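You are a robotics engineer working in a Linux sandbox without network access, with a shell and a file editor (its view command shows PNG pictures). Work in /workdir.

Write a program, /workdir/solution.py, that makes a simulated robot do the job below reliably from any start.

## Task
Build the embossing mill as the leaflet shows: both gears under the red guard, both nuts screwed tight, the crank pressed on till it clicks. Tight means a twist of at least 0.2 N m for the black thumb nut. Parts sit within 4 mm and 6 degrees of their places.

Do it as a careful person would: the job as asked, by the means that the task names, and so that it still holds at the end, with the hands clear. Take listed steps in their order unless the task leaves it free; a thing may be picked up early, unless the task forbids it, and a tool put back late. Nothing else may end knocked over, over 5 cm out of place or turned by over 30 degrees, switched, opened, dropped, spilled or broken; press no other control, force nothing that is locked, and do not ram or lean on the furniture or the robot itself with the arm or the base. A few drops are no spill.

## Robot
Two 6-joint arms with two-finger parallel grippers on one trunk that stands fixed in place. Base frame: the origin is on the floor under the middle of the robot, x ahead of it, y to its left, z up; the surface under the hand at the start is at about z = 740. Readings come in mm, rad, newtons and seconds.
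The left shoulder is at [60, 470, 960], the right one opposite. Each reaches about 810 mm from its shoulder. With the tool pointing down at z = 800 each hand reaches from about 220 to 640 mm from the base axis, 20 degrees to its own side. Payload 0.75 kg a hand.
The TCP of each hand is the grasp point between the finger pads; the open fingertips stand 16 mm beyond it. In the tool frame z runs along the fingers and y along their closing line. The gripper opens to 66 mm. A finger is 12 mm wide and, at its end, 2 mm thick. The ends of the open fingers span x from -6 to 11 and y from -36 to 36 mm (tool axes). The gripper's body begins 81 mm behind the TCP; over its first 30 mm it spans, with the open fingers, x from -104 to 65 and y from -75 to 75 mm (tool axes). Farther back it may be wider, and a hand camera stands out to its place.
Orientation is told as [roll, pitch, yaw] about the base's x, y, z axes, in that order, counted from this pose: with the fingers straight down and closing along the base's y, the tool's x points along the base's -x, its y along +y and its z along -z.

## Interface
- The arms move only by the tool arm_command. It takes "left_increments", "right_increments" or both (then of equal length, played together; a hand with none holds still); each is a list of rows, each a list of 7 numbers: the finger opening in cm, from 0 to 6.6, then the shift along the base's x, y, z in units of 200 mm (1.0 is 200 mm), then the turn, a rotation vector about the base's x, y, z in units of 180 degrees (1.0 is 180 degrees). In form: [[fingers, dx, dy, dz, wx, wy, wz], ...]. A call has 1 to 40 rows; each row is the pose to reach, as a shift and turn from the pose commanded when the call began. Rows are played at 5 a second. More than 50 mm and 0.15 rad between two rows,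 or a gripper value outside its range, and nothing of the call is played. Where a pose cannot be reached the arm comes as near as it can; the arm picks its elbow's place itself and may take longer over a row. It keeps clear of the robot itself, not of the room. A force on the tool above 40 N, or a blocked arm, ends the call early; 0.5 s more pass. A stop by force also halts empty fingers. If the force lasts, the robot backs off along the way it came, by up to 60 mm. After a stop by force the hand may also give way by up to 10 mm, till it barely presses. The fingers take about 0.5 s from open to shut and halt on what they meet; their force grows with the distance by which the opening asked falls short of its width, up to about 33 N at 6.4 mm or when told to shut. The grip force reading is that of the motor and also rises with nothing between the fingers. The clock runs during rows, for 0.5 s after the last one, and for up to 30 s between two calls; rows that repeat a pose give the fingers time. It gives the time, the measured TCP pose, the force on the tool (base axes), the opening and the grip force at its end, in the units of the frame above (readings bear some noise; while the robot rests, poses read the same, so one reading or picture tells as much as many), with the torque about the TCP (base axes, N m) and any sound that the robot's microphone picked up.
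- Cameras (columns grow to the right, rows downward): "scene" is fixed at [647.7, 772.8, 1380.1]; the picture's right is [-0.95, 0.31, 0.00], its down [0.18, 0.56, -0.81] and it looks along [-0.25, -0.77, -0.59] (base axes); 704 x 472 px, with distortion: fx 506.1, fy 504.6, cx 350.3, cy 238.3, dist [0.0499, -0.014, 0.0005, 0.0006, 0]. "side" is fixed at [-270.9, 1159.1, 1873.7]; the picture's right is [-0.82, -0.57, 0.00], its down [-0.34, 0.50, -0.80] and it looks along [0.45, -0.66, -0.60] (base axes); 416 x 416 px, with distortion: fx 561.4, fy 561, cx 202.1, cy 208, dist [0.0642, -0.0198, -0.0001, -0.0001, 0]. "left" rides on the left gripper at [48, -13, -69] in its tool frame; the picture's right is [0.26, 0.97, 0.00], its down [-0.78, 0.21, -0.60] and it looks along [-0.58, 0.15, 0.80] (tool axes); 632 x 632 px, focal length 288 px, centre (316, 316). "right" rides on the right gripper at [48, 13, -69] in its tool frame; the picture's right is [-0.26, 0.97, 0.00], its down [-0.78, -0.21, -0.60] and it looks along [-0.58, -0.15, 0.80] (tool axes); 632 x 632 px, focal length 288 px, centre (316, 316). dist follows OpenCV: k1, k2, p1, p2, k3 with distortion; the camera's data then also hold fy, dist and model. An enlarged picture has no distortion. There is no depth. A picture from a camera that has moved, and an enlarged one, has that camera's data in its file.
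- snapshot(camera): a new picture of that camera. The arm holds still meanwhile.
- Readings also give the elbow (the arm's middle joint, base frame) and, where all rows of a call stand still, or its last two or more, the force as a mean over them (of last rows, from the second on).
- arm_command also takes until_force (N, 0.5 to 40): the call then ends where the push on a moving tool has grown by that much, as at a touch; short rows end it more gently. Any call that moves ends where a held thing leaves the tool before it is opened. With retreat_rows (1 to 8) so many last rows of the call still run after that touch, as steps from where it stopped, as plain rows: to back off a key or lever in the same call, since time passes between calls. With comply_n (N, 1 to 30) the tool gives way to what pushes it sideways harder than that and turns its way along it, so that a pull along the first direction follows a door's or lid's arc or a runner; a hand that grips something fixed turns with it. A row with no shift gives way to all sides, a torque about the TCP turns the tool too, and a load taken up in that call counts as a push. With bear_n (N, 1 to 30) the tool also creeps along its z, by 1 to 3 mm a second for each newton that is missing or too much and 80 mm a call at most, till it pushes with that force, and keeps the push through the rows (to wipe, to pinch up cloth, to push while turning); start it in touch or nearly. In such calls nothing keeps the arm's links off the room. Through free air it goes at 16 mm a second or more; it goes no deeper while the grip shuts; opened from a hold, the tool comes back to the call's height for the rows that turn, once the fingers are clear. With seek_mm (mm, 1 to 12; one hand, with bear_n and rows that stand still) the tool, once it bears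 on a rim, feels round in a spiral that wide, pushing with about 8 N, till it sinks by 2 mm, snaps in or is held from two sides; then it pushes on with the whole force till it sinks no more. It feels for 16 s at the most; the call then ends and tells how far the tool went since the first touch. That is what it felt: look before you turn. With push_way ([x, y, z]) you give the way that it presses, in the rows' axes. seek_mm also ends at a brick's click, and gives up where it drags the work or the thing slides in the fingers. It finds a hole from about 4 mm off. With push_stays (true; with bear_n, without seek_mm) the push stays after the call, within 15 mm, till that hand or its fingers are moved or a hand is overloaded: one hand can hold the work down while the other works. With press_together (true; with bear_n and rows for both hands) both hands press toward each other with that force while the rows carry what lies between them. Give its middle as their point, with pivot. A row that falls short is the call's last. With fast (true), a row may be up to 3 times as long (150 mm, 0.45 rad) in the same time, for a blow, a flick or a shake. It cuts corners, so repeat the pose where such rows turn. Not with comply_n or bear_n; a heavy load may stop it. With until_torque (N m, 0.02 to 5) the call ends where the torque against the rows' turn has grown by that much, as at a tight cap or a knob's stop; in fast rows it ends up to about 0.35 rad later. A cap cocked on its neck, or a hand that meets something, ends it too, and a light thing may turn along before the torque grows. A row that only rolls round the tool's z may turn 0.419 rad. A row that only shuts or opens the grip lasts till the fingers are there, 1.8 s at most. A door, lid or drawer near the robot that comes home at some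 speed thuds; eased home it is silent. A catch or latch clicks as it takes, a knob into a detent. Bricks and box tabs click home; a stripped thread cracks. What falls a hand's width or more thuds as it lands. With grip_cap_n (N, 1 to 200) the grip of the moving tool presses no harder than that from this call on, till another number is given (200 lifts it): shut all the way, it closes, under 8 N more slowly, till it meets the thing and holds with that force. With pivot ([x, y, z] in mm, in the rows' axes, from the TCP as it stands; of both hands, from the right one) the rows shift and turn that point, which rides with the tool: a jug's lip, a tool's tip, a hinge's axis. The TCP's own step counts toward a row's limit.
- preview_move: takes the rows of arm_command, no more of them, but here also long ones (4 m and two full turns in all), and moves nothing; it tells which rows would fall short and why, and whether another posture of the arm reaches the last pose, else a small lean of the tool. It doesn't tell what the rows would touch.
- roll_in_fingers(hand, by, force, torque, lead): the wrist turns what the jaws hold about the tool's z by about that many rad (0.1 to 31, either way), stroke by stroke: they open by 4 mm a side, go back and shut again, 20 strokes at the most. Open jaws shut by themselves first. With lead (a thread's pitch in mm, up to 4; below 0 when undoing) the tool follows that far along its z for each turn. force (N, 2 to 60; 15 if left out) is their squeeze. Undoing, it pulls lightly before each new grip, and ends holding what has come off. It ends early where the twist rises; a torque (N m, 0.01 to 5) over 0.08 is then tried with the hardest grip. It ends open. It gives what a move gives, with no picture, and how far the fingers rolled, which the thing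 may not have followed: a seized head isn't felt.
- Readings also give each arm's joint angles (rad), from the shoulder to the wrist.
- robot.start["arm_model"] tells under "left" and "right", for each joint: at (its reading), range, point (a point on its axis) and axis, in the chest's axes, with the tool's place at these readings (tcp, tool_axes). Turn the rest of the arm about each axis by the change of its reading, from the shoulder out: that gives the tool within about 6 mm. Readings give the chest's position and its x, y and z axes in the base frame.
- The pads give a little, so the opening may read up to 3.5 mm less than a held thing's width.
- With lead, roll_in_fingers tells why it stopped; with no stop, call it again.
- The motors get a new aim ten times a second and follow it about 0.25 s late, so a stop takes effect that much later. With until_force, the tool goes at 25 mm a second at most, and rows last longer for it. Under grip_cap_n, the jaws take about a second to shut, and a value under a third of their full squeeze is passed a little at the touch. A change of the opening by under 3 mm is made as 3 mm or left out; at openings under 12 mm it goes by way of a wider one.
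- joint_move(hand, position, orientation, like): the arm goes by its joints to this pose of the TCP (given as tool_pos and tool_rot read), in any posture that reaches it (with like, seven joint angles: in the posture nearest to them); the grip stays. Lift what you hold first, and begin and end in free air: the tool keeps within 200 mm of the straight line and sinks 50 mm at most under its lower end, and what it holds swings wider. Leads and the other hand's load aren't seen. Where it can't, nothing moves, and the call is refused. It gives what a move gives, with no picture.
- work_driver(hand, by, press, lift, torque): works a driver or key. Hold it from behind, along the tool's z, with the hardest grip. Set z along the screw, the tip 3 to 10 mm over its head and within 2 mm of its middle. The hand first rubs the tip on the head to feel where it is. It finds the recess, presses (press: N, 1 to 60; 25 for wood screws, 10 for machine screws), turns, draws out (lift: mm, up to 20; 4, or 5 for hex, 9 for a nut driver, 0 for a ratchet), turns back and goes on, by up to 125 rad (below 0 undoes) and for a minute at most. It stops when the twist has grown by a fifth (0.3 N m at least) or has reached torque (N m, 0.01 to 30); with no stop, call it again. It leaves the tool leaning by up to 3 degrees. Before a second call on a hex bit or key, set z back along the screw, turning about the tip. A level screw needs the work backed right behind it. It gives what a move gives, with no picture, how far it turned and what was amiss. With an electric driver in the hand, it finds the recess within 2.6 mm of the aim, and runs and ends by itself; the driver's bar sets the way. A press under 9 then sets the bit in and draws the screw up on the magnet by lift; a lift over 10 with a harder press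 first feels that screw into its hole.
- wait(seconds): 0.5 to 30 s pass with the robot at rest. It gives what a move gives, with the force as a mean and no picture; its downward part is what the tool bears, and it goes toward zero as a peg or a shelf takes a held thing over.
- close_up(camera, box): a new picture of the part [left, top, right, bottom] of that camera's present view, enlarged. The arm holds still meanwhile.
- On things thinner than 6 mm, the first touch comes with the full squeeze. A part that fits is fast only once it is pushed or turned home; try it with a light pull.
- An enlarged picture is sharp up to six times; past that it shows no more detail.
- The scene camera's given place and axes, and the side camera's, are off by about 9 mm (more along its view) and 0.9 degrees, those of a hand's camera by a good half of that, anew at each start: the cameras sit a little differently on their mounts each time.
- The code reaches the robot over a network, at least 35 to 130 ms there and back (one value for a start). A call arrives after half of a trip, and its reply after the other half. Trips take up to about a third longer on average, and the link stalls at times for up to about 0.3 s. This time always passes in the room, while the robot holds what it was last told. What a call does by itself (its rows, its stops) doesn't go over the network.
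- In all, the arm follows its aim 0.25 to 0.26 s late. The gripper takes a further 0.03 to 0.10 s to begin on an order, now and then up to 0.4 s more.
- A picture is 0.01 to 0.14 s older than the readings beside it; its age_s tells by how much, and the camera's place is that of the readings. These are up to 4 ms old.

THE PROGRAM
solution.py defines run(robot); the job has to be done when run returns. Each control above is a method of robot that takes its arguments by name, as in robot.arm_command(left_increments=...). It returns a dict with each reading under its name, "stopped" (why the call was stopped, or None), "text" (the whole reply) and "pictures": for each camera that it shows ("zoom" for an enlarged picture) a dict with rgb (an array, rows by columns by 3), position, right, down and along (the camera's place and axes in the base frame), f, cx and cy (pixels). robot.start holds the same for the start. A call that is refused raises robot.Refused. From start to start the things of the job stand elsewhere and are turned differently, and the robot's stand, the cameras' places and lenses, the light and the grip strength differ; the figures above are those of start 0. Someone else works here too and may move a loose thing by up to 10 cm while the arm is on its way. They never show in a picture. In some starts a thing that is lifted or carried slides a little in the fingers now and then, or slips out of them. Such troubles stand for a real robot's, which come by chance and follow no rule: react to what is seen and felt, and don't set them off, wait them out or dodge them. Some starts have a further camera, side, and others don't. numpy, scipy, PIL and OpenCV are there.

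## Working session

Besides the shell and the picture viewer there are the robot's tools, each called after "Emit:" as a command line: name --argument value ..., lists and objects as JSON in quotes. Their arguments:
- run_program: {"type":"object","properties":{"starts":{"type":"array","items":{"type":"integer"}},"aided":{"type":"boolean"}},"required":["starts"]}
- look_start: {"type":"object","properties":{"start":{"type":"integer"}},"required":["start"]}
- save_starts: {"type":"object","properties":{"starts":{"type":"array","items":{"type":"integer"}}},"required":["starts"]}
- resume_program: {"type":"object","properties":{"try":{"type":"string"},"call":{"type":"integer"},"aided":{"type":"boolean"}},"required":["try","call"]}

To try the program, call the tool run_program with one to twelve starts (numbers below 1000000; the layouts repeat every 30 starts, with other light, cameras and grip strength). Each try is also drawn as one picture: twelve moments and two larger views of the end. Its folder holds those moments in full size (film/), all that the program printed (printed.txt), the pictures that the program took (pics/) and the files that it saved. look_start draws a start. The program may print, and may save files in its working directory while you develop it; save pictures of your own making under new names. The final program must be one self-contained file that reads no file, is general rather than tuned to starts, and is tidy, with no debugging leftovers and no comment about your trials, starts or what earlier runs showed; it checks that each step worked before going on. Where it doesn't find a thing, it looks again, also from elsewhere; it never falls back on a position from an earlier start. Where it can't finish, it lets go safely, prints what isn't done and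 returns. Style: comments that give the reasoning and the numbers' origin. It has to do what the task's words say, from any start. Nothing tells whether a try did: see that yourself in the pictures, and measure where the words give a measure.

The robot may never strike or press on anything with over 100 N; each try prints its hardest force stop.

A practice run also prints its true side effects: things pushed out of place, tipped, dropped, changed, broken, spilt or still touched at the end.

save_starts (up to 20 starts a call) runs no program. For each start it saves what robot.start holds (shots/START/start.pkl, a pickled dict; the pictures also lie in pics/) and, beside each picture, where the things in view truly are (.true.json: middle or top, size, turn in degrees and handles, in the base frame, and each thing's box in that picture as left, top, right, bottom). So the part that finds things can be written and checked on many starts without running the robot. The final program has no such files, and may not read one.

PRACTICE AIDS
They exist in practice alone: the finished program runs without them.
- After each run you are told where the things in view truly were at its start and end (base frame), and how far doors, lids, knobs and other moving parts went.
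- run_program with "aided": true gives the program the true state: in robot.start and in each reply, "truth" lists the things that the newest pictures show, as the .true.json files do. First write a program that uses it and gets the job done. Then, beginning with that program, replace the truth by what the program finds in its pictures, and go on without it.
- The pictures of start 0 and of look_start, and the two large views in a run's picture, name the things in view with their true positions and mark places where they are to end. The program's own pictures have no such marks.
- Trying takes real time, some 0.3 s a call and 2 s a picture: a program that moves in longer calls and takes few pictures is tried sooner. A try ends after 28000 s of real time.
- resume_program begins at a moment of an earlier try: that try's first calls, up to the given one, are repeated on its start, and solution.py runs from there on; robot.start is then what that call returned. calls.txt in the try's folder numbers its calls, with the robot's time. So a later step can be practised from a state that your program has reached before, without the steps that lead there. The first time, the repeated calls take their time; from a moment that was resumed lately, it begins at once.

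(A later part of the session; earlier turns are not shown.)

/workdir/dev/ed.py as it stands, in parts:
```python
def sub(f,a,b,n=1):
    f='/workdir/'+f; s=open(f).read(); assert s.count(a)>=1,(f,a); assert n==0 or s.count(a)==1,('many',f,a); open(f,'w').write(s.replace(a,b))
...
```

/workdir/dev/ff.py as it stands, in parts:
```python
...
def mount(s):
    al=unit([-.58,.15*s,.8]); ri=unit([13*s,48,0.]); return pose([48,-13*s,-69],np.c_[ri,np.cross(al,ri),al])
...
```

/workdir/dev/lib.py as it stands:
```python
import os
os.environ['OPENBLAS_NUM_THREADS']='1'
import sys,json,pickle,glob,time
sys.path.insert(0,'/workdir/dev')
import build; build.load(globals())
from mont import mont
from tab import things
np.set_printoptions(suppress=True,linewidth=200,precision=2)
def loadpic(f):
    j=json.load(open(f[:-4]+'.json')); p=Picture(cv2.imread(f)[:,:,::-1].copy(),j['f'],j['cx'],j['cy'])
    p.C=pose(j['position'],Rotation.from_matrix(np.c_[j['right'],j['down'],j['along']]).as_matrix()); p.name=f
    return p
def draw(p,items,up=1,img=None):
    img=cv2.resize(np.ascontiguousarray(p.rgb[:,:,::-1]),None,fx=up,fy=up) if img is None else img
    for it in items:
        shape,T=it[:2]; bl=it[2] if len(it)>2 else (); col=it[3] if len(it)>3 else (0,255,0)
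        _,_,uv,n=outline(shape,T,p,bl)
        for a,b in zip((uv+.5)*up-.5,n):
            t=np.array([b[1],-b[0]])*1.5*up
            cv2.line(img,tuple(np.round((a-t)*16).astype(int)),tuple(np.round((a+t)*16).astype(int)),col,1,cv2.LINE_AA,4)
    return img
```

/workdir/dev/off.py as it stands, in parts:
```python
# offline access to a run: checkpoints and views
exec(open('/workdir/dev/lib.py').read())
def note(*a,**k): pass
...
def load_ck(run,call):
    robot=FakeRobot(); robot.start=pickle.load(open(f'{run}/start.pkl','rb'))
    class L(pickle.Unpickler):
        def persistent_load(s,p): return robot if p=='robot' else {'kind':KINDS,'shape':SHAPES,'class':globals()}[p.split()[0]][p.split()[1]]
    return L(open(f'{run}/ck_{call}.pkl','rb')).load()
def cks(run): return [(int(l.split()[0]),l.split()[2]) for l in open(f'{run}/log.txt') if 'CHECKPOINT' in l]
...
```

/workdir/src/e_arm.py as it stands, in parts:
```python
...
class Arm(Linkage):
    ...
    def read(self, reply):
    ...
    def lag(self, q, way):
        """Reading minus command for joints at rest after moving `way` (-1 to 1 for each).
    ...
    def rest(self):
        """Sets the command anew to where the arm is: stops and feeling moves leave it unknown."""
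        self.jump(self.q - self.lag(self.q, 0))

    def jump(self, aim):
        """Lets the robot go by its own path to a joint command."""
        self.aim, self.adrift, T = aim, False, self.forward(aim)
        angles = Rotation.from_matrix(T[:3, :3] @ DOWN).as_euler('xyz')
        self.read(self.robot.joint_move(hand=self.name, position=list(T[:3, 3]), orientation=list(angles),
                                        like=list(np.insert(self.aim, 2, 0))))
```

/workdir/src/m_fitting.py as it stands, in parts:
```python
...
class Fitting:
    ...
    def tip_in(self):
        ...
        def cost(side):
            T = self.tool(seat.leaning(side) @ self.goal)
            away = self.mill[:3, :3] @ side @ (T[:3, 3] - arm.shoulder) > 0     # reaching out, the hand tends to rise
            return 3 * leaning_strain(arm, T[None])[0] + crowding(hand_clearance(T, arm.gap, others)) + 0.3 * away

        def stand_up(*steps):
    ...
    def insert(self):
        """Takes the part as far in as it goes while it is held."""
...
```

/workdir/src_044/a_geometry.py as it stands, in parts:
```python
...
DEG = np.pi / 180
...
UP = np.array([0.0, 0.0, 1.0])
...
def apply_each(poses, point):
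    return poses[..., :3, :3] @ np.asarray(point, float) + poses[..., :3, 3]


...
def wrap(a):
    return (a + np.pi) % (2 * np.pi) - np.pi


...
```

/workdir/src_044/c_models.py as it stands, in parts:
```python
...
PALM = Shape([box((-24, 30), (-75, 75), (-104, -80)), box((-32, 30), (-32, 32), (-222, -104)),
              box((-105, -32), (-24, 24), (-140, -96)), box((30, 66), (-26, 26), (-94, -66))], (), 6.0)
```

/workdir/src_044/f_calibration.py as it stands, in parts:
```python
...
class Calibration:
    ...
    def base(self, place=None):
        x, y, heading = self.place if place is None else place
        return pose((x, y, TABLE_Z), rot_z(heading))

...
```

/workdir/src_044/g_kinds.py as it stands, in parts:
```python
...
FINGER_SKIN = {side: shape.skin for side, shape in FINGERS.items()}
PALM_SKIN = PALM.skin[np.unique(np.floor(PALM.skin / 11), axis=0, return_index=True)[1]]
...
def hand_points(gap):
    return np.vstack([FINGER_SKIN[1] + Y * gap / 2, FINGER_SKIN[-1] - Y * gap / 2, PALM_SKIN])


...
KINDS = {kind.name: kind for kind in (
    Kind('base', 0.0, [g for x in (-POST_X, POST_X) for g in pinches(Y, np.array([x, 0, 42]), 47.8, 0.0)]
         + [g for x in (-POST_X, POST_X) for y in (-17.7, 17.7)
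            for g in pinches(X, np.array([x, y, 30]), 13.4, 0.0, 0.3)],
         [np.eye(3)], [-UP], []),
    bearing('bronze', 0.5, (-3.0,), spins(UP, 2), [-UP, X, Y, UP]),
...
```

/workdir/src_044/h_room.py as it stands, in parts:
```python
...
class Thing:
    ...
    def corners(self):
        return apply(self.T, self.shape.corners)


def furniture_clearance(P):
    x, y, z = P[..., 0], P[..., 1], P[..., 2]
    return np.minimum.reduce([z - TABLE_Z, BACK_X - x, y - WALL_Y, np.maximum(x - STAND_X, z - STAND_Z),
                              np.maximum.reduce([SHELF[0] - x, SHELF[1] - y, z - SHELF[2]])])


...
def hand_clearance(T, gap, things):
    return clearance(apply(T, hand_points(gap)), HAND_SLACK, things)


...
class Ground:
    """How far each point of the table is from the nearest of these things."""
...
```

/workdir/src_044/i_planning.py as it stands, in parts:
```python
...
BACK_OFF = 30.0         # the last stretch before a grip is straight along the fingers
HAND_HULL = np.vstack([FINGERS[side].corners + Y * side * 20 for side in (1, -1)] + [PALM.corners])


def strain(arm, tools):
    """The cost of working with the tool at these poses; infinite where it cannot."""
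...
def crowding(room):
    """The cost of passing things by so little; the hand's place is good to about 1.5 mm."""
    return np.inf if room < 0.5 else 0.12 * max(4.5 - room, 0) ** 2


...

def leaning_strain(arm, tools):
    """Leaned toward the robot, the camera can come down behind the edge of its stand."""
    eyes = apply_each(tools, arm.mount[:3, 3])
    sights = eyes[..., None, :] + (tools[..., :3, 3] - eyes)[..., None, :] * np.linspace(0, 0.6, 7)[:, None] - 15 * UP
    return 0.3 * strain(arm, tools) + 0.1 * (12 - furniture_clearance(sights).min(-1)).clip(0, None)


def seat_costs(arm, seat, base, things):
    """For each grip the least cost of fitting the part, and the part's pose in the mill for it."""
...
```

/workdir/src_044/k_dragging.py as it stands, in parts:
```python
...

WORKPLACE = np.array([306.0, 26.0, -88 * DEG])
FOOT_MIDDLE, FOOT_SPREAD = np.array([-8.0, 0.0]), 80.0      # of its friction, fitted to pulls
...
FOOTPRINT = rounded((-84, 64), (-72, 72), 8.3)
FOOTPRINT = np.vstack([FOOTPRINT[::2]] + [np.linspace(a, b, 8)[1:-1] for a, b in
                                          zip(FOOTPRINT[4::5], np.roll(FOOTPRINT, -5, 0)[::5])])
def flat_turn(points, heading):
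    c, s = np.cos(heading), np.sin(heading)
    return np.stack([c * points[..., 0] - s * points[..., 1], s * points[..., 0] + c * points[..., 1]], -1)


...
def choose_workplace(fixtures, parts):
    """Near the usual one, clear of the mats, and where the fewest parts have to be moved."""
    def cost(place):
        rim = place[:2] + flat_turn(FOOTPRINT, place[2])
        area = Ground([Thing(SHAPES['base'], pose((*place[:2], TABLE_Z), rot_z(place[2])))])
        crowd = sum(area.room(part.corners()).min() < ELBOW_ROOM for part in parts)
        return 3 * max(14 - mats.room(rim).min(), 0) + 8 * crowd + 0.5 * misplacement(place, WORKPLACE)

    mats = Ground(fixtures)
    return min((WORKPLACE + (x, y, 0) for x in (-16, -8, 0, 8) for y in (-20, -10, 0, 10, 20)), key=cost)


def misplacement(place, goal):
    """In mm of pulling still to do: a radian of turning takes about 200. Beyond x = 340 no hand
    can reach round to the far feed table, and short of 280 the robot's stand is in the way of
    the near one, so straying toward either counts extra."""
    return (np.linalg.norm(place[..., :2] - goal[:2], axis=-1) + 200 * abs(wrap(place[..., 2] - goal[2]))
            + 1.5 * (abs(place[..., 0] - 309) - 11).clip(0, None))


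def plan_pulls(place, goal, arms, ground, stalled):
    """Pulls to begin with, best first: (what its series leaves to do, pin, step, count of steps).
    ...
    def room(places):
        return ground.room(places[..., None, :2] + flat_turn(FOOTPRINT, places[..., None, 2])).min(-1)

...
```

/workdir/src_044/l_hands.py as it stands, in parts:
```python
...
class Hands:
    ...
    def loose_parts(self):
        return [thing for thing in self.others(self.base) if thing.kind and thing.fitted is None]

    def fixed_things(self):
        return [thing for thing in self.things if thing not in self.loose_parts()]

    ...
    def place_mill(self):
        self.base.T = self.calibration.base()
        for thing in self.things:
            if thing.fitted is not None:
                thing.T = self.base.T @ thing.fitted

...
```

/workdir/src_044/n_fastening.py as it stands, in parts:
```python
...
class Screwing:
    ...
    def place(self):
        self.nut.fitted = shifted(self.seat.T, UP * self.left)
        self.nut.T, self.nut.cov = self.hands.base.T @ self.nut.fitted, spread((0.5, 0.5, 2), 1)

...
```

```bash
cd /workdir && sed -n 40,80p src/l_hands.py; sed -n 112,130p src/o_job.py; sed -n 320,400p src/o_job.py; sed -n 78,99p src/c_models.py
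```

```text
        T, width = grounded(part, fixed) @ part.kind.grips[costs.argmin()], part.kind.widths[costs.argmin()]
        return [other for other in loose
                if costs.min() < np.inf and best_opening(T, width, [other]) > best_opening(T, width, [])]

    def parking(self, arm):
        """High over its own side, out of the other arm's way."""
        return arm.inverse(pose((330, -400 * arm.sign, 1080), DOWN))

    def park(self):
        if self.busy:
            if self.busy.adrift:
                self.busy.rest()
            self.busy.swing(route(self.busy, self.parking(self.busy), self.things), fast=not self.busy.held)
            self.busy = None

    def travel(self, arm, T):
        """Parks the other arm, and takes this one to a pose by a way that keeps clear."""
        if self.busy is not arm:
            self.park()
            arm.jump(self.parking(arm))     # a stop of either hand resets both commands
        if arm.adrift:
            arm.rest()
        self.busy = arm
        goal = arm.solve(T)
        if np.isnan(goal).any():
            raise Setback('it is out of reach')
        stopped = arm.swing(route(arm, goal, self.things), fast=not arm.held)
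        note('travel', change(arm.tool(), T)[:3], (arm.q - goal) * 1000, stopped or '')
        if stopped or abs(arm.q - goal).max() > 0.1:
            raise Setback('the arm was stopped on its way')
        arm.retrim(goal)

    # --- looking ---

    def viewpoint(self, point, distance, arms, earlier):
        """(arm, tool pose) for looking at a point, unlike the `earlier` poses. None if there is none."""
        options = []
        for arm in arms:
            heading = np.arctan2(*(point - arm.shoulder)[1::-1])
            for tilt, side, roll, far in itertools.product((0, 0.25, 0.5, 0.75), (-0.8, 0, 0.8), (-1.5, 0, 1.5),
                                                           (1, 1.3, 1.7)):
            doubtful = self.look_round().open_kinds()
            places = [Thing(HIDING_PLACE, pose(np.r_[clue[:2], TABLE_Z])) for clue in clues if doubtful]
            self.clear_away([part for place in places for part in self.neighbours(place, 5)
                             if part.kind not in doubtful], places)

    # --- setbacks ---

    def free_hand(self):
        """After a setback: puts down what is still held, and takes the hand out of the way."""
        arm = self.busy
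        if arm:
            arm.resistance = np.zeros(3)
            arm.rest()
        if arm and arm.held and arm.gap > EMPTY_GAP and self.shaken > 3:
            self.set_down(arm)
        elif arm and arm.held and arm.gap > EMPTY_GAP:
            self.set_aside(arm, self.keep_free())
        elif arm:
            if arm.held:
            self.screw(arm, seat, seat.thing.fitted[2, 3] - seat.T[2, 3], False)

    def bring(self, seat, parts):
        """One move toward having one of these parts in the seat."""
        step, part = self.choose_step(seat, parts)
        note('PLAN', part.kind.name, step.cost, step.arm.name, getattr(step, 'final', 'SHOVE'), part.centre(), step.move if isinstance(step, Shove) else step.goal[:3, 3])
        if isinstance(step, Shove):
            return self.shove(part, step)
        self.pick(step.arm, part, step.grip)
        return self.fit(step.arm, seat, step.goal) if step.final else self.put_down(step.arm, step.goal)

    def fill(self, seat):
        """One move toward having this step of the leaflet done. True once it is."""
        parts = [part for part in self.loose_parts() if part.kind is seat.kind]
        if seat.thing:
            self.finish(seat)
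        elif misplacement(self.calibration.place, self.workplace) > 100 + 3 * self.pulls:
            self.slide_base()
        elif seat.foot and all(np.isinf(seat_costs(arm, seat, self.base.T, self.fixed_things())[0].min())
                               for arm in self.arms):
            self.pulls = 0
            self.slide_base()
        elif parts:
            self.bring(seat, parts)
        else:
            self.search()
            raise Setback('the part was not found')
        return seat.done

    def inspect(self):
        """A last look at the outer parts, which later steps may have knocked."""
        unseen = [seat for seat in self.seats if seat.kind.name in ('plate', 'nut', 'guard', 'table', 'crank')]
        for arm in filter(self.see_base, self.tour(self.base.centre(), 230, 3)):
            unseen = [seat for seat in unseen if not self.sits(arm, seat, seat.thing)]
            self.place_mill()
            if not unseen:
                break
        for seat in unseen:
            seat.done = False
        return True

    def build(self):
        for arm in self.arms:
            find_mount(arm, View(arm, self.robot.start['pictures'][arm.name]))
            if arm.tool()[1, 3] > SHELF[1] - 50:        # up and back first, to pass the shelf
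                arm.swing([raised(arm.q, 0.3)])
            arm.jump(self.parking(arm))
        self.persist(self.calibrate, 4)
        self.persist(self.look_round, 3)
        checkpoint(self, 'surveyed')
        self.persist(self.slide_base, 40)
        checkpoint(self, 'dragged')
        self.assemble()

    def assemble(self):
        for inspected in (False, True):
            for seat in self.seats:
                if not seat.done:
                    self.persist(lambda: self.fill(seat), 30)
                    checkpoint(self, seat.kind.name)
            if not inspected:
                self.persist(self.inspect, 3)

    def leave(self):
        """Lets go of what is still held, and takes the hands clear."""
        for _ in range(6):
            try:
                if self.shaken:
                    self.free_hand()
                return self.park()
            except self.setbacks:
                self.shaken += 1


def run(robot):
    job = Job(robot)
    try:
        job.build()
        print('The embossing mill is built.')
    except job.setbacks as setback:
        job.shaken += 1

def finger_shape(side):
    def section(x_low, x_high, y_out, z):
        y_in = finger_inside(z)
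        return [(x_low, side * y_in, z), (x_high, side * y_in, z), (x_high, side * y_out, z), (x_low, side * y_out, z)]

    sections = [section(-2, 7.8, 1.2, TIP_Z), section(-20.5, 17.7, 25.5, -35), section(-25, 28, 28, -47),
                section(-26, 32, 28, -58), section(-21, 27, 28, -81)]
    return Shape([Solid(a, b) for a, b in zip(sections, sections[1:])], (), 4.0)


def finger_edges():
    """The straight edges of the open fingers' inner faces, their windows and their backs."""
    segments = []
    for side in (1, -1):
        def at(x, z, back=0.0):
            return x, side * (FULL_GAP / 2 + 0.05 + 0.014 * x + finger_inside(z) + back), z

        front, rear, window = at(7.84, TIP_Z), at(-2.03, TIP_Z), at(1.44, -1.06)
        segments += [(front, rear), (rear, at(-24.36, -46)), (front, at(16.71, -30)),
                     (at(7.84, TIP_Z, 1.11), at(16.71, -30, 18.25)), (window, at(-16.75, -52)), (window, at(9.09, -40))]
    return Wire(segments)
```

```bash
cd /workdir && cat > /tmp/ed2.py <<'EOF'
import sys; sys.path.insert(0,'/workdir/dev')
from ed import *
sub('src/e_arm.py', """        self.jump(self.q - self.lag(self.q, 0))
""", """        try:
            self.jump(self.q - self.lag(self.q, 0))
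        except self.robot.Refused:      # too near the robot's stand; rows still lead away from there
            self.adrift = True
""")
sub('src/i_planning.py', '''    """Leaned toward the robot, the camera can come down behind the edge of its stand."""
    eyes = apply_each(tools, arm.mount[:3, 3])
    sights = eyes[..., None, :] + (tools[..., :3, 3] - eyes)[..., None, :] * np.linspace(0, 0.6, 7)[:, None] - 15 * UP
    return 0.3 * strain(arm, tools) + 0.1 * (12 - furniture_clearance(sights).min(-1)).clip(0, None)
''', '''    """Leaned toward the robot, the camera can come down behind the edge of its stand, and the
    fingers too near it: the robot keeps them 6 mm off, and drawing the foot home takes 6 more."""
    eyes = apply_each(tools, arm.mount[:3, 3])
    sights = eyes[..., None, :] + (tools[..., :3, 3] - eyes)[..., None, :] * np.linspace(0, 0.6, 7)[:, None] - 15 * UP
    fingers = OPEN_FINGERS @ np.swapaxes(tools[..., :3, :3], -1, -2) + tools[..., None, :3, 3]
    return (np.minimum(0.3 * strain(arm, tools), 3) + 0.1 * (12 - furniture_clearance(sights).min(-1)).clip(0, None)
            + 0.15 * (15 - furniture_clearance(fingers).min(-1)).clip(0, None))
''')
EOF
python3 - <<'EOF'
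exec(open('/workdir/dev/off.py').read())
print(len(FINGER_SKIN[1]), len(KINDS['table'].grips), len(KINDS['table'].turns), len(KINDS['guard'].grips), len(KINDS['guard'].turns), KINDS['table'].widths.max(), np.unique(KINDS['table'].widths), np.unique(KINDS['guard'].widths))
EOF
grep -h " side " runs/04[2-4]_*/log.txt | awk '{print $(NF-1), $NF}' | sort | uniq -c | sort -rn | head -5; grep -h " side " runs/04[2-4]_*/log.txt | wc -l
```

```text
558 890 2 562 1 58.0 [ 7.2 13.5 23.3 44.  58. ] [18.8 50. ]
      9 0.21 0.52
      5 0.2 0.52
      4 inf inf
      4 0.19 0.51
      3 0.26 inf
96
```

```bash
cd /workdir && cat > /tmp/ed2.py <<'EOF'
import sys; sys.path.insert(0,'/workdir/dev')
from ed import *
sub('src/e_arm.py', """        self.jump(self.q - self.lag(self.q, 0))
""", """        try:
            self.jump(self.q - self.lag(self.q, 0))
        except self.robot.Refused:      # too near the robot's stand; rows still lead away from there
            self.adrift = True
""")
sub('src/i_planning.py', '''    """Leaned toward the robot, the camera can come down behind the edge of its stand."""
    eyes = apply_each(tools, arm.mount[:3, 3])
    sights = eyes[..., None, :] + (tools[..., :3, 3] - eyes)[..., None, :] * np.linspace(0, 0.6, 7)[:, None] - 15 * UP
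    return 0.3 * strain(arm, tools) + 0.1 * (12 - furniture_clearance(sights).min(-1)).clip(0, None)
''', '''    """Leaned toward the robot, the camera can come down behind the edge of its stand, and the
    fingers too near that: the robot keeps them 6 mm off, and drawing the foot home takes 6 more."""
    eyes = apply_each(tools, arm.mount[:3, 3])
    sights = eyes[..., None, :] + (tools[..., :3, 3] - eyes)[..., None, :] * np.linspace(0, 0.6, 7)[:, None] - 15 * UP
    fingers = OPEN_FINGERS @ np.swapaxes(tools[..., :3, :3], -1, -2) + tools[..., None, :3, 3]
    return (0.3 * np.minimum(strain(arm, tools), most) + 0.1 * (12 - furniture_clearance(sights).min(-1)).clip(0, None)
            + 0.15 * (15 - furniture_clearance(fingers).min(-1)).clip(0, None))
''')
sub('src/i_planning.py', "def leaning_strain(arm, tools):", "def leaning_strain(arm, tools, most=np.inf):")
sub('src/i_planning.py', """+ [PALM.corners])
""", """+ [PALM.corners])
OPEN_FINGERS = hand_points(56.0)[:-len(PALM_SKIN):5]      # as round a feed table or the guard
""")
sub('src/m_fitting.py', """            return 3 * leaning_strain(arm, T[None])[0] + crowding(hand_clearance(T, arm.gap, others)) + 0.3 * away
""", """            room = max(hand_clearance(T, arm.gap, others), 0.5)
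            return 3 * leaning_strain(arm, T[None], 5)[0] + crowding(room) + 0.3 * away
""")
EOF
python3 /tmp/ed2.py; cat > /tmp/curve.py <<'EOF'
exec(open('/workdir/dev/off.py').read())
import time
np.set_printoptions(precision=1,suppress=True,linewidth=200)
for run in ('runs/044_start291','runs/044_start279','runs/044_start277'):
    ck=[c for c,n in cks(run) if n=='guard'][0]; job=load_ck(run,ck)
    print(run,job.calibration.place)
    for x in (285,295,305,315,325,335,345):
        job.calibration.place[0]=x; job.place_mill(); fixed=job.fixed_things(); row=[]
        t=time.time()
        for seat in job.seats[-3:]+[job.seats[k] for k in (0,1,2,8,9,10,11)]:
            things=[t for t in fixed if t.fitted is None or job.seats.index([s for s in job.seats if s.thing is t][0])<job.seats.index(seat)]
            c=np.array([seat_costs(a,seat,job.base.T,things)[0] for a in job.arms])
            row.append(f'{seat.kind.name[:3]} {c[0].min():.1f}/{c[1].min():.1f}'+(f'({(c<2.5).sum()})' if seat.kind.name=='table' else ''))
        print(x,'  '.join(row), f'{time.time()-t:.1f}s')
EOF
python3 /tmp/curve.py
```

```text
runs/044_start291 [295.   17.9  -1.6]
285 tab 0.8/2.9(10)  tab 3.8/3.5(0)  cra 2.2/0.3  bro 0.1/0.1  bro 0.1/0.6  ste 0.0/0.2  pla 0.0/0.2  nut 0.6/0.0  nut 0.1/1.7  gua 1.0/5.6 2.2s
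295 tab 1.0/3.8(6)  tab 2.4/2.6(2)  cra 2.3/0.3  bro 0.1/0.1  bro 0.1/0.7  ste 0.0/0.3  pla 0.0/0.2  nut 0.8/0.0  nut 0.1/2.1  gua 1.0/5.8 2.2s
305 tab 1.2/5.2(2)  tab 1.1/1.2(14)  cra 2.4/0.3  bro 0.2/0.1  bro 0.1/0.8  ste 0.0/0.3  pla 0.0/0.2  nut 1.0/0.0  nut 0.1/2.6  gua 1.0/6.1 2.3s
315 tab 1.5/inf(2)  tab 0.6/0.6(26)  cra 2.6/0.3  bro 0.2/0.1  bro 0.1/0.9  ste 0.0/0.3  pla 0.0/0.2  nut 1.3/0.0  nut 0.1/3.3  gua 1.0/6.4 2.4s
325 tab 1.9/inf(2)  tab 0.4/0.5(36)  cra 1.9/0.3  bro 0.3/0.1  bro 0.1/0.9  ste 0.0/0.3  pla 0.0/0.2  nut 1.7/0.1  nut 0.1/4.3  gua 1.0/6.8 2.4s
335 tab 2.5/inf(0)  tab 0.4/0.4(40)  cra 2.1/0.3  bro 0.3/0.1  bro 0.1/1.0  ste 0.0/0.4  pla 0.0/0.2  nut 2.3/0.1  nut 0.1/inf  gua 1.0/7.4 2.4s
345 tab 3.4/inf(0)  tab 0.4/0.4(48)  cra 2.2/0.3  bro 0.4/0.1  bro 0.1/1.0  ste 0.0/0.4  pla 0.1/0.2  nut 3.0/0.2  nut 0.1/inf  gua 1.0/inf 2.3s
runs/044_start279 [280.   14.2  -1.5]
285 tab 0.9/3.7(10)  tab 3.0/3.0(0)  cra 4.5/0.3  bro 0.2/0.1  bro 0.0/0.5  ste 0.0/0.2  pla 0.0/0.1  nut 1.0/0.0  nut 0.1/1.1  gua 0.9/5.3 2.3s
295 tab 1.0/5.0(8)  tab 1.7/1.7(6)  cra 5.3/0.3  bro 0.3/0.1  bro 0.0/0.4  ste 0.0/0.2  pla 0.0/0.2  nut 1.3/0.0  nut 0.1/1.3  gua 0.9/5.5 2.4s
305 tab 1.2/inf(4)  tab 0.7/0.8(20)  cra 6.4/0.3  bro 0.4/0.1  bro 0.0/0.4  ste 0.0/0.3  pla 0.0/0.2  nut 1.6/0.0  nut 0.1/1.7  gua 0.9/5.7 2.4s
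315 tab 1.6/inf(2)  tab 0.6/0.6(32)  cra 5.5/0.3  bro 0.5/0.1  bro 0.0/0.5  ste 0.0/0.3  pla 0.0/0.2  nut 2.1/0.0  nut 0.1/2.1  gua 0.9/5.9 2.4s
325 tab 2.0/inf(2)  tab 0.4/0.4(36)  cra 6.3/0.3  bro 0.7/0.1  bro 0.0/0.5  ste 0.0/0.3  pla 0.1/0.2  nut 2.8/0.1  nut 0.1/2.6  gua 0.9/6.2 2.4s
335 tab 2.6/inf(0)  tab 0.4/0.4(36)  cra inf/0.3  bro 0.6/0.1  bro 0.0/0.6  ste 0.0/0.3  pla 0.1/0.2  nut 3.8/0.1  nut 0.1/3.4  gua 0.9/6.7 2.4s
345 tab 3.5/inf(0)  tab 0.3/0.3(52)  cra inf/0.3  bro 0.7/0.1  bro 0.0/0.7  ste 0.1/0.3  pla 0.1/0.2  nut inf/0.2  nut 0.1/4.5  gua 0.9/7.2 2.3s
runs/044_start277 [330.1  29.9   4.7]
285 tab 0.7/5.3(16)  tab 3.5/3.5(0)  cra 1.7/0.3  bro 0.1/0.0  bro 0.1/1.3  ste 0.0/0.4  pla 0.0/0.2  nut 0.2/0.0  nut 0.1/3.1  gua 0.5/6.3 2.2s
295 tab 0.8/inf(10)  tab 2.6/2.5(2)  cra 1.8/0.3  bro 0.1/0.0  bro 0.1/1.5  ste 0.0/0.3  pla 0.0/0.2  nut 0.4/0.0  nut 0.1/3.9  gua 0.5/6.7 2.3s
305 tab 0.9/inf(8)  tab 0.9/1.0(12)  cra 1.9/0.3  bro 0.1/0.0  bro 0.1/1.2  ste 0.0/0.3  pla 0.0/0.2  nut 0.5/0.1  nut 0.1/inf  gua 0.5/7.1 2.2s
315 tab 1.1/inf(4)  tab 0.6/0.6(26)  cra 2.0/0.3  bro 0.1/0.0  bro 0.1/1.2  ste 0.0/0.4  pla 0.0/0.2  nut 0.7/0.1  nut 0.1/inf  gua 0.5/7.7 2.3s
325 tab 1.4/inf(2)  tab 0.6/0.6(36)  cra 1.6/0.3  bro 0.1/0.0  bro 0.1/1.3  ste 0.0/0.4  pla 0.0/0.2  nut 1.0/0.2  nut 0.1/inf  gua 0.5/inf 2.1s
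335 tab 1.7/inf(2)  tab 0.4/0.4(36)  cra 1.7/0.3  bro 0.2/0.1  bro 0.1/1.4  ste 0.0/0.5  pla 0.0/0.2  nut 1.4/0.3  nut 0.1/inf  gua 0.5/inf 2.0s
345 tab 2.3/inf(2)  tab 0.4/0.4(44)  cra 1.8/0.3  bro 0.3/0.1  bro 0.1/1.5  ste 0.0/0.6  pla 0.0/0.3  nut 1.8/0.5  nut 0.1/inf  gua 0.5/inf 2.3s
```

```bash
cd /workdir && grep -n "def slide_base" -A45 src/*.py | cut -d- -f3- | cut -c1-150; python3 - <<'EOF'
exec(open('/workdir/dev/off.py').read())
import glob
for run in sorted(glob.glob('runs/04[2-4]_*')):
    try:
        ck=[c for c,n in cks(run) if n=='guard'][0]; job=load_ck(run,ck)
        print(run[5:], job.workplace[:2], job.calibration.place[:2].round(), round(wrap(job.calibration.place[2])/DEG), job.pulls)
    except Exception as e: print(run, repr(e)[:60])
EOF
```

```text
src/o_job.py:178:    def slide_base(self):
        """One pull, or one part out of the way. True once the base stands well enough."""
        crowd = self.neighbours(Thing(self.base.shape, self.calibration.base(self.workplace)), ELBOW_ROOM)
        if self.clear_away(crowd + [other for part in crowd for other in self.neighbours(part, 40)]):
            return False
        left = misplacement(self.calibration.place, self.workplace)
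        note('PLACE', self.calibration.place * (1, 1, 1 / DEG), left)
        if left < 35 + 3 * self.pulls:
            return True
        ground = Ground(self.others(self.base))
        series = plan_pulls(self.calibration.place, self.workplace, self.arms, ground, self.stalled)
        note('SERIES', series[:1])
        if not series or series[0][0] > 45:
            if self.clear_away([part for area in self.keep_free()[1:] for part in self.neighbours(area, 35)]):
                return False
        self.pulls += 1
        if not any(self.pull(pin, step, count) for _, pin, step, count in series):
            raise Setback('the base cannot be pulled into reach')
        return False

    # --- the leaflet's steps ---

    def choose_step(self, seat, parts):
        """(step, part): the cheapest next move toward filling a seat, which may be to clear away
        a part that is in the fingers' way or, failing all else, a shove."""
        def offer(step, part, more=0.0):
            options.extend([(step.cost + more, step, part)] if step else [])

        def cheapest():
            return min((cost for cost, _, _ in options), default=np.inf)

        options, keep_free = [], self.keep_free()
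        for part in parts:
            offer(plan(self.arms, part, seat, self.base.T, self.things, keep_free), part)
        for part in parts if cheapest() > 2 * REGRIP + 1 else ():
            hindrances = self.hindrances(part)
            for other in dict.fromkeys(hindrances + self.neighbours(part, 50)):
                first = plan(self.arms, other, None, self.base.T, self.things, keep_free)
                then = first and plan(self.arms, part, seat, self.base.T, self.others(other), keep_free)
                offer(first, other, 1 + then.cost if then else 12 if other in hindrances else 80)
        for part in parts if cheapest() > 10 else ():
            if min(pick_costs(arm, part, self.fixed_things()).min() for arm in self.arms) < 1:
                continue        # it is within easy reach as it is
            shove = plan_shove(self.arms, part, self.things)
            unhindered = plan_shove(self.arms, part, self.fixed_things())
            then = shove and plan(self.arms, shove.result(part), seat, self.base.T, self.others(part), keep_free)
042_start240 [306.  26.] [318.  18.] -87 5
042_start241 [306.  26.] [317.  17.] -86 6
042_start242 [306.  26.] [315. -16.] -86 9
042_start250 [306.  26.] [301.  19.] -88 5
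042_start256 [306.  16.] [320.  11.] -86 5
042_start257 [306.  26.] [305.  10.] -86 7
042_start258 [306.  26.] [321.  20.] -93 4
042_start266 [306.  26.] [321.  13.] -86 4
042_start267 [306.  26.] [318.  23.] -88 5
042_start299 [306.  26.] [323.  28.] -85 4
043_start273 [306.  26.] [303.  26.] -88 6
043_start275 [306.  26.] [309.  -9.] -92 5
043_start282 [306.  26.] [306.  20.] -89 7
043_start283 [306.  26.] [326.   3.] -90 4
043_start284 [306.  26.] [315.  20.] -79 5
043_start288 [306.  26.] [322.  14.] -92 5
043_start289 [306.  26.] [301.  14.] -89 10
043_start290 [306.  26.] [306. -13.] -88 4
043_start293 [298.  16.] [326.  17.] -87 6
043_start294 [306.  26.] [322.  27.] -86 6
044_start274 [306.  26.] [317.  26.] -86 4
044_start276 [306.  26.] [294.  30.] -78 8
044_start277 [306.  26.] [330.  30.] -88 6
044_start278 [306.  26.] [313.  -7.] -84 4
044_start279 [298.  26.] [280.  14.] -83 12
044_start281 [306.  26.] [313.  39.] -84 5
044_start285 [306.  16.] [313.  24.] -91 4
044_start291 [306.  26.] [295.  18.] -89 7
044_start292 [306.  26.] [324.   9.] -87 5
044_start295 [306.  26.] [318.  12.] -85 5
```

```bash
cd /workdir && cat > /tmp/ed3.py <<'EOF'
import sys; sys.path.insert(0,'/workdir/dev')
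from ed import *
sub('src/k_dragging.py', "WORKPLACE = np.array([306.0, 26.0, -88 * DEG])", "WORKPLACE = np.array([309.0, 26.0, -88 * DEG])")
sub('src/k_dragging.py', "for x in (-16, -8, 0, 8) for y", "for x in (-12, -6, 0, 6) for y")
sub('src/k_dragging.py', "and short of 280 the robot's stand", "and short of 290 the robot's stand")
sub('src/k_dragging.py', "+ 1.5 * (abs(place[..., 0] - 309) - 11).clip(0, None))", "+ 3 * (abs(place[..., 0] - 315) - 11).clip(0, None))")
EOF
python3 /tmp/ed3.py; grep -n "choose_workplace" src/*.py | cut -c1-170; python3 - <<'EOF'
exec(open('/workdir/dev/off.py').read())
import glob,time
for run in sorted(glob.glob('runs/04[2-4]_*')):
    try:
        ck=[c for c,n in cks(run) if n=='surveyed'][0]; job=load_ck(run,ck)
        fixtures=[t for t in job.things if not t.kind and t is not job.base]
        w=choose_workplace(fixtures, job.loose_parts())
        rim = w[:2] + flat_turn(FOOTPRINT, w[2])
        t=time.time()
        s=plan_pulls(job.calibration.place, w, job.arms, Ground(job.fixed_things() if job.base not in job.fixed_things() else [x for x in job.fixed_things() if x is not job.base]), [])
        print(run[5:], job.workplace[:2], w[:2], Ground(fixtures).room(rim).min().round(), round(s[0][0]) if s else None, f'{time.time()-t:.1f}')
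    except Exception as e: print(run, repr(e)[:60])
EOF
```

```text
src/k_dragging.py:32:def choose_workplace(fixtures, parts):
src/o_job.py:103:            self.workplace = choose_workplace(fixtures, self.loose_parts())
042_start240 [306.  26.] [309.  26.] 42.0 1 1.4
042_start241 [306.  26.] [309.  26.] 38.0 2 1.4
042_start242 [306.  26.] [309.  26.] 22.0 2 1.3
042_start250 [306.  26.] [303.  26.] 46.0 4 1.4
042_start256 [306.  16.] [309.  16.] 50.0 5 1.4
042_start257 [306.  26.] [309.  26.] 46.0 7 1.4
042_start258 [306.  26.] [309.  26.] 44.0 3 1.4
042_start266 [306.  26.] [309.  26.] 26.0 8 1.3
042_start267 [306.  26.] [309.  26.] 44.0 4 1.5
042_start299 [306.  26.] [309.  26.] 86.0 1 1.8
043_start273 [306.  26.] [309.  26.] 57.0 4 1.7
043_start275 [306.  26.] [309.  26.] 40.0 8 1.6
043_start282 [306.  26.] [309.  26.] 84.0 2 1.7
043_start283 [306.  26.] [309.  26.] 41.0 5 1.5
043_start284 [306.  26.] [309.  26.] 42.0 7 1.4
043_start288 [306.  26.] [309.  26.] 45.0 2 1.5
043_start289 [306.  26.] [309.  26.] 32.0 3 1.5
043_start290 [306.  26.] [309.  26.] 18.0 3 1.5
043_start293 [298.  16.] [309.  26.] 40.0 5 1.6
043_start294 [306.  26.] [309.  26.] 43.0 4 1.6
044_start274 [306.  26.] [309.  26.] 42.0 5 1.5
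044_start276 [306.  26.] [309.  26.] 39.0 6 1.5
044_start277 [306.  26.] [309.  26.] 47.0 7 1.6
044_start278 [306.  26.] [309.  26.] 22.0 6 1.6
044_start279 [298.  26.] [303.  26.] 0.0 85 1.5
044_start281 [306.  26.] [309.  26.] 42.0 4 1.5
044_start285 [306.  16.] [309.  16.] 44.0 6 1.4
044_start291 [306.  26.] [309.  26.] 25.0 7 1.4
044_start292 [306.  26.] [309.  26.] 42.0 8 1.5
044_start295 [306.  26.] [309.  26.] 30.0 7 1.5
```

```bash
cd /workdir && sed -n 88,112p src/o_job.py; python3 - <<'EOF'
exec(open('/workdir/dev/off.py').read())
run='runs/044_start279'
ck=[c for c,n in cks(run) if n=='surveyed'][0]; job=load_ck(run,ck)
for t in job.things:
    if not t.kind:
        c=t.corners(); print(c.min(0).round(), c.max(0).round(), t is job.base)
print(job.calibration.place)
EOF
grep -E "PLACE|SERIES|SETBACK" runs/044_start279/log.txt | cut -c1-170; ls runs/044_start279 runs/044_start279/film; ls -d runs/*_start{9,39,69,99,129,159,189,219,249} 2>/dev/null
```

```text
            note('SURVEY', len(survey.spots), len(survey.findings), [kind.name for kind in survey.open_kinds()], survey=survey)
            if not survey.open_kinds() and len(survey.tops) >= least:
                break
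        note('FOUND', *[f'\n      {f.kind.name} {f.centre()} up {f.T[2, :3] * 10} {np.array(f.scores) * 100}' for f in survey.result()])
        self.things = known + [Thing(found.shape, found.T, found.kind, found.cov + spread(1.5, 0.5))
                               for found in survey.result()]
        return survey

    def look_round(self):
        """Maps the whole table anew: the loose parts, and the mats and the leaflet, which can shift as well."""
        survey = self.survey(self.fixed_things(), least=2 * len(LOOKOUTS))
        self.things = [thing for thing in self.things if thing.kind]
        fixtures = survey.fixtures(self.things)
        self.things += fixtures
        if self.workplace is None:
            self.workplace = choose_workplace(fixtures, self.loose_parts())
        note('FIXTURES', *[f.corners()[:4, :2].ravel() for f in fixtures], self.workplace)
        return survey

    def search(self):
        """Looks for the parts whose place isn't known. If one stays in doubt, another may have
        been moved onto it: then all are looked for anew, and the place where it was is cleared."""
        clues, self.clues = self.clues, []
        if self.survey(self.things, clues).open_kinds():
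            doubtful = self.look_round().open_kinds()
[365.  39. 740.] [625. 299. 748.] False
[ 365. -568.  740.] [ 656. -276.  748.] False
[569. 133. 740.] [613. 279. 762.] False
[ 673. -285.  740.] [ 849.  139. 1000.] False
[ 536.87 -128.39    1.27]
95 PLACE [ 536.9 -128.4   72.7] 1170.81 
95 SERIES [(np.float64(43.12708900371551), array([-44.0,   0.0]), array([-9.7,  2.6]), np.int64(22))] 
114 PLACE [ 427.3 -126.9   22.6] 747.02 
114 SERIES [(np.float64(34.39085379587286), array([44.0,  0.0]), array([-7.1, -7.1]), np.int64(20))] 
125 PLACE [ 401.8 -153.5   16.5] 694.68 
125 SERIES [(np.float64(34.483771100178245), array([-44.0,   0.0]), array([ 0.0, 10.0]), np.int64(11))] 
140 PLACE [394.7 -80.1 -12.6] 518.84 
140 SERIES [(np.float64(36.64561715666848), array([44.0,  0.0]), array([-7.1, -7.1]), np.int64(20))] 
157 PLACE [ 320.3 -196.7  -74.0] 273.29 
157 SERIES [(np.float64(37.42035715504229), array([44.0,  0.0]), array([-5.0,  8.7]), np.int64(6))] 
168 PLACE [ 313.1 -185.6  -76.4] 252.43 
168 SERIES [(np.float64(36.72885193631568), array([-44.0,   0.0]), array([ 9.7, -2.6]), np.int64(1))] 
180 PLACE [ 315.7 -185.5  -77.5] 248.98 
180 SERIES [(np.float64(37.348155354254), array([44.0,  0.0]), array([-2.6,  9.7]), np.int64(20))] 
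191 PLACE [ 311.1 -165.9  -78.3] 226.26 
191 SERIES [(np.float64(40.32864779415233), array([-44.0,   0.0]), array([-7.1,  7.1]), np.int64(8))] 
205 PLACE [ 283.6 -129.4  -68.4] 246.16 
205 SERIES [(np.float64(39.85855491676545), array([44.0,  0.0]), array([-8.7,  5.0]), np.int64(3))] 
216 PLACE [ 266.1 -118.3  -74.9] 241.33 
216 SERIES [(np.float64(38.4010216990546), array([-44.0,   0.0]), array([ 0.0, 10.0]), np.int64(9))] 
231 PLACE [262.2 -47.6 -80.4] 162.16 
231 SERIES [(np.float64(33.929853496544666), array([-44.0,   0.0]), array([2.6, 9.7]), np.int64(8))] 
244 PLACE [270.5   5.1 -88.2] 76.44 
244 SERIES [(np.float64(37.90087294962573), array([44.0,  0.0]), array([7.1, 7.1]), np.int64(2))] 
255 PLACE [279.9  14.2 -83.6] 64.29 
294 SETBACK it is not where it was  @fill>bring>put_down>check_place
895 SETBACK the base is not where it was  @fill>bring>fit>insert>tip_in>poise>measure>check_base
904 SETBACK it is not where it was  @take_stock>free_hand>set_aside>put_down>check_place
runs/044_start279:
calls.txt
ck_1016.pkl
ck_255.pkl
ck_277.pkl
ck_329.pkl
ck_355.pkl
ck_381.pkl
ck_409.pkl
ck_432.pkl
ck_453.pkl
ck_478.pkl
ck_503.pkl
ck_610.pkl
ck_717.pkl
ck_772.pkl
ck_799.pkl
ck_95.pkl
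ck_961.pkl
film
film.png
fit
log.txt
pics
printed.txt
solution.py
start.pkl
views.txt

runs/044_start279/film:
00_0s.png
01_38s.png
02_147s.png
03_223s.png
04_313s.png
05_392s.png
06_549s.png
07_679s.png
08_939s.png
09_1288s.png
10_1430s.png
11_1610s.png
runs/028_start39
runs/041_start249
```

View /workdir/runs/044_start279/film/00_0s.png

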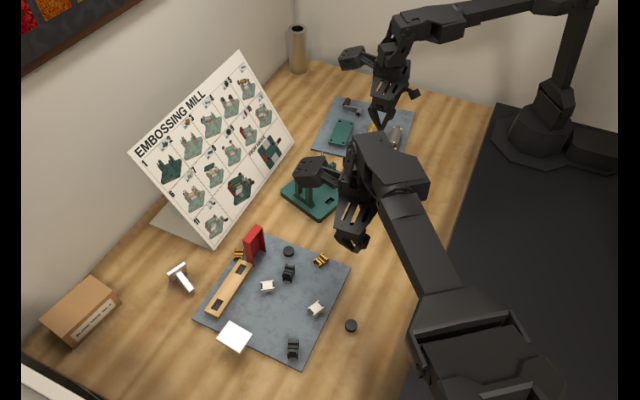

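```bash
cd /workdir && grep -E "PLACE|SETBACK|FIXTURES" runs/041_start249/log.txt | cut -c1-330; grep -E "FIXTURES" runs/044_start279/log.txt | cut -c1-430; ls shots | head -40 | tr '\n' ' '
```

```text
110 FIXTURES [ 363.2 -309.3  395.7 -569.3  654.6 -536.9  622.1 -277.0] [363.0  37.0 623.0  37.0 623.0 299.0 363.0 299.0] [569.0 131.0 613.0 131.0 613.0 277.0 569.0 277.0] [ 673.0 -287.0  697.0 -287.0  697.0  137.0  673.0  137.0] [298.0  26.0  -1.5] 
110 PLACE [ 535.7 -129.6   72.5] 1167.92 
129 PLACE [ 423.3 -127.8   21.8] 736.6 
142 PLACE [ 376.0 -179.7    6.8] 634.83 
153 PLACE [ 375.8 -179.3    6.5] 633.07 
171 PLACE [335.2 -67.4 -44.2] 276.31 
184 PLACE [ 298.0 -124.9  -76.6] 190.81 
195 PLACE [ 295.6 -109.1  -77.2] 176.39 
207 PLACE [ 299.9 -127.9  -77.5] 190.72 
218 PLACE [ 297.3 -114.1  -77.5] 177.82 
230 PLACE [ 293.8 -115.3  -79.2] 178.33 
247 PLACE [274.4 -27.8 -77.2] 131.89 
258 PLACE [284.3  -1.7 -85.1] 61.79 
95 FIXTURES [365.0 299.0 365.0  39.0 625.0  39.0 625.0 299.0] [ 365.0 -308.3  397.8 -568.2  655.9 -535.6  623.0 -275.7] [569.0 279.0 569.0 133.0 613.0 133.0 613.0 279.0] [ 673.0 -285.0  699.0 -285.0  699.0  139.0  673.0  139.0] [298.0  26.0  -1.5] 
0 1 10 11 12 13 14 15 16 17 18 19 2 20 21 22 23 24 25 26 27 28 29 3 4 5 6 7 8 9 
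```

```bash
cd /workdir && cat > /tmp/curve2.py <<'EOF'
exec(open('/workdir/dev/off.py').read())
import time
np.set_printoptions(precision=1,suppress=True,linewidth=200)
for run in ('runs/044_start279','runs/044_start277'):
    ck=[c for c,n in cks(run) if n=='guard'][0]; job=load_ck(run,ck)
    print(run,job.calibration.place)
    for x,y,h in ((280,26,-88),(285,26,-88),(310,26,-88),(310,-20,-88),(310,-40,-88),(310,-55,-88),(310,-70,-88),(320,-60,-88),(310,-55,-80),(310,-55,-96),(310,-55,-105)):
        job.calibration.place[:]=x,y,h*DEG; job.place_mill(); fixed=job.fixed_things(); row=[]
        for seat in job.seats[-3:]+[job.seats[k] for k in (0,1,2,8,9,10,11)]:
            things=[t for t in fixed if t.fitted is None or job.seats.index([s for s in job.seats if s.thing is t][0])<job.seats.index(seat)]
            c=np.array([seat_costs(a,seat,job.base.T,things)[0] for a in job.arms])
            row.append(f'{seat.kind.name[:3]} {c[0].min():.1f}/{c[1].min():.1f}'+(f'({(c<2.5).sum()})' if seat.kind.name in('table','guard') else ''))
        print(x,y,h,'  '.join(row))
EOF
python3 /tmp/curve2.py
```

```text
runs/044_start279 [280.   14.2  -1.5]
280 26 -88 tab 0.8/3.9(16)  tab 4.1/4.2(0)  cra 2.1/0.3  bro 0.1/0.1  bro 0.0/1.1  ste 0.0/0.3  pla 0.0/0.2  nut 0.4/0.0  nut 0.1/2.1  gua 0.9/5.8(20)
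285 26 -88 tab 0.8/4.5(10)  tab 3.3/3.3(0)  cra 2.1/0.3  bro 0.1/0.1  bro 0.0/0.7  ste 0.0/0.3  pla 0.0/0.2  nut 0.5/0.0  nut 0.1/2.3  gua 0.9/5.9(20)
310 26 -88 tab 1.3/inf(2)  tab 0.7/0.7(20)  cra 2.5/0.3  bro 0.2/0.1  bro 0.0/0.9  ste 0.0/0.3  pla 0.0/0.2  nut 1.0/0.1  nut 0.1/4.1  gua 0.9/6.7(23)
310 -20 -88 tab inf/1.6(2)  tab 0.7/0.7(20)  cra inf/0.3  bro 1.3/0.1  bro 0.0/0.1  ste 0.2/0.1  pla 0.1/0.1  nut inf/0.0  nut 0.1/0.3  gua 0.9/3.9(23)
310 -40 -88 tab inf/0.9(4)  tab 0.7/0.7(18)  cra inf/0.3  bro 2.3/0.1  bro 0.0/0.1  ste 0.4/0.1  pla 0.2/0.1  nut inf/0.0  nut 0.1/0.0  gua 0.9/3.2(23)
310 -55 -88 tab inf/0.7(10)  tab 1.1/0.7(18)  cra inf/0.3  bro 4.3/0.1  bro 0.1/0.0  ste 0.8/0.1  pla 0.3/0.1  nut inf/0.0  nut 0.2/0.0  gua 0.9/2.8(23)
310 -70 -88 tab inf/0.6(18)  tab 1.8/0.7(12)  cra inf/0.3  bro inf/0.1  bro 0.3/0.0  ste 1.2/0.1  pla 0.3/0.1  nut inf/0.0  nut 0.5/0.0  gua 0.9/2.7(23)
320 -60 -88 tab inf/0.8(10)  tab 1.0/0.6(28)  cra inf/0.3  bro inf/0.1  bro 0.2/0.0  ste 0.9/0.1  pla 0.3/0.1  nut inf/0.0  nut 0.4/0.0  gua 0.9/2.8(23)
310 -55 -80 tab inf/0.9(4)  tab 1.6/0.7(16)  cra inf/0.3  bro inf/0.1  bro 0.1/0.0  ste 1.2/0.1  pla 0.3/0.1  nut inf/0.0  nut 0.2/0.0  gua 0.9/2.8(21)
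310 -55 -96 tab inf/0.6(22)  tab 0.8/0.7(26)  cra inf/0.3  bro 2.1/0.1  bro 0.1/0.0  ste 0.7/0.1  pla 0.3/0.1  nut inf/0.0  nut 0.2/0.0  gua 0.8/2.9(28)
310 -55 -105 tab inf/0.3(40)  tab 0.7/0.6(30)  cra inf/0.3  bro 1.9/0.1  bro 0.1/0.0  ste 0.4/0.1  pla 0.3/0.1  nut inf/0.0  nut 0.2/0.0  gua 0.7/3.0(28)
runs/044_start277 [330.1  29.9   4.7]
280 26 -88 tab 0.7/3.9(16)  tab 4.1/4.0(0)  cra 1.8/0.3  bro 0.1/0.0  bro 0.1/1.2  ste 0.0/0.3  pla 0.0/0.2  nut 0.3/0.0  nut 0.1/2.3  gua 0.5/5.9(20)
285 26 -88 tab 0.7/4.5(14)  tab 3.5/3.5(0)  cra 1.9/0.3  bro 0.1/0.0  bro 0.1/1.2  ste 0.0/0.4  pla 0.0/0.2  nut 0.3/0.0  nut 0.1/2.6  gua 0.5/6.1(20)
310 26 -88 tab 1.1/inf(6)  tab 0.8/0.8(20)  cra 2.2/0.3  bro 0.1/0.0  bro 0.1/1.1  ste 0.0/0.3  pla 0.0/0.2  nut 0.8/0.1  nut 0.1/4.4  gua 0.5/6.9(21)
310 -20 -88 tab 5.3/1.6(2)  tab 0.9/0.8(20)  cra inf/0.3  bro 1.0/0.0  bro 0.1/0.2  ste 0.2/0.1  pla 0.1/0.1  nut inf/0.0  nut 0.1/0.4  gua 0.5/4.2(21)
310 -40 -88 tab inf/0.9(8)  tab 0.9/0.8(18)  cra inf/0.3  bro 1.9/0.0  bro 0.1/0.1  ste 0.3/0.1  pla 0.1/0.1  nut inf/0.0  nut 0.1/0.0  gua 0.5/3.4(21)
310 -55 -88 tab inf/0.7(10)  tab 1.2/0.8(18)  cra inf/0.3  bro 3.3/0.0  bro 0.1/0.1  ste 0.7/0.1  pla 0.3/0.1  nut inf/0.0  nut 0.1/0.0  gua 0.5/3.1(21)
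310 -70 -88 tab inf/0.6(18)  tab 1.7/0.8(12)  cra inf/0.3  bro inf/0.0  bro 0.2/0.1  ste 1.0/0.1  pla 0.3/0.1  nut inf/0.0  nut 0.4/0.0  gua 0.5/2.2(24)
320 -60 -88 tab inf/0.8(10)  tab 1.1/0.6(28)  cra inf/0.3  bro 4.4/0.0  bro 0.1/0.1  ste 0.8/0.1  pla 0.3/0.1  nut inf/0.0  nut 0.3/0.0  gua 0.5/3.1(22)
310 -55 -80 tab inf/0.9(6)  tab 1.6/0.6(16)  cra inf/0.3  bro inf/0.0  bro 0.1/0.1  ste 1.1/0.1  pla 0.3/0.1  nut inf/0.0  nut 0.1/0.0  gua 0.5/2.5(19)
310 -55 -96 tab inf/0.5(24)  tab 0.9/0.9(24)  cra inf/0.3  bro 1.6/0.0  bro 0.1/0.1  ste 0.5/0.1  pla 0.3/0.1  nut inf/0.0  nut 0.1/0.0  gua 0.5/3.2(24)
310 -55 -105 tab inf/0.3(40)  tab 0.6/0.6(30)  cra inf/0.3  bro 1.4/0.0  bro 0.1/0.1  ste 0.3/0.1  pla 0.3/0.1  nut inf/0.0  nut 0.2/0.0  gua 0.5/3.3(26)
```

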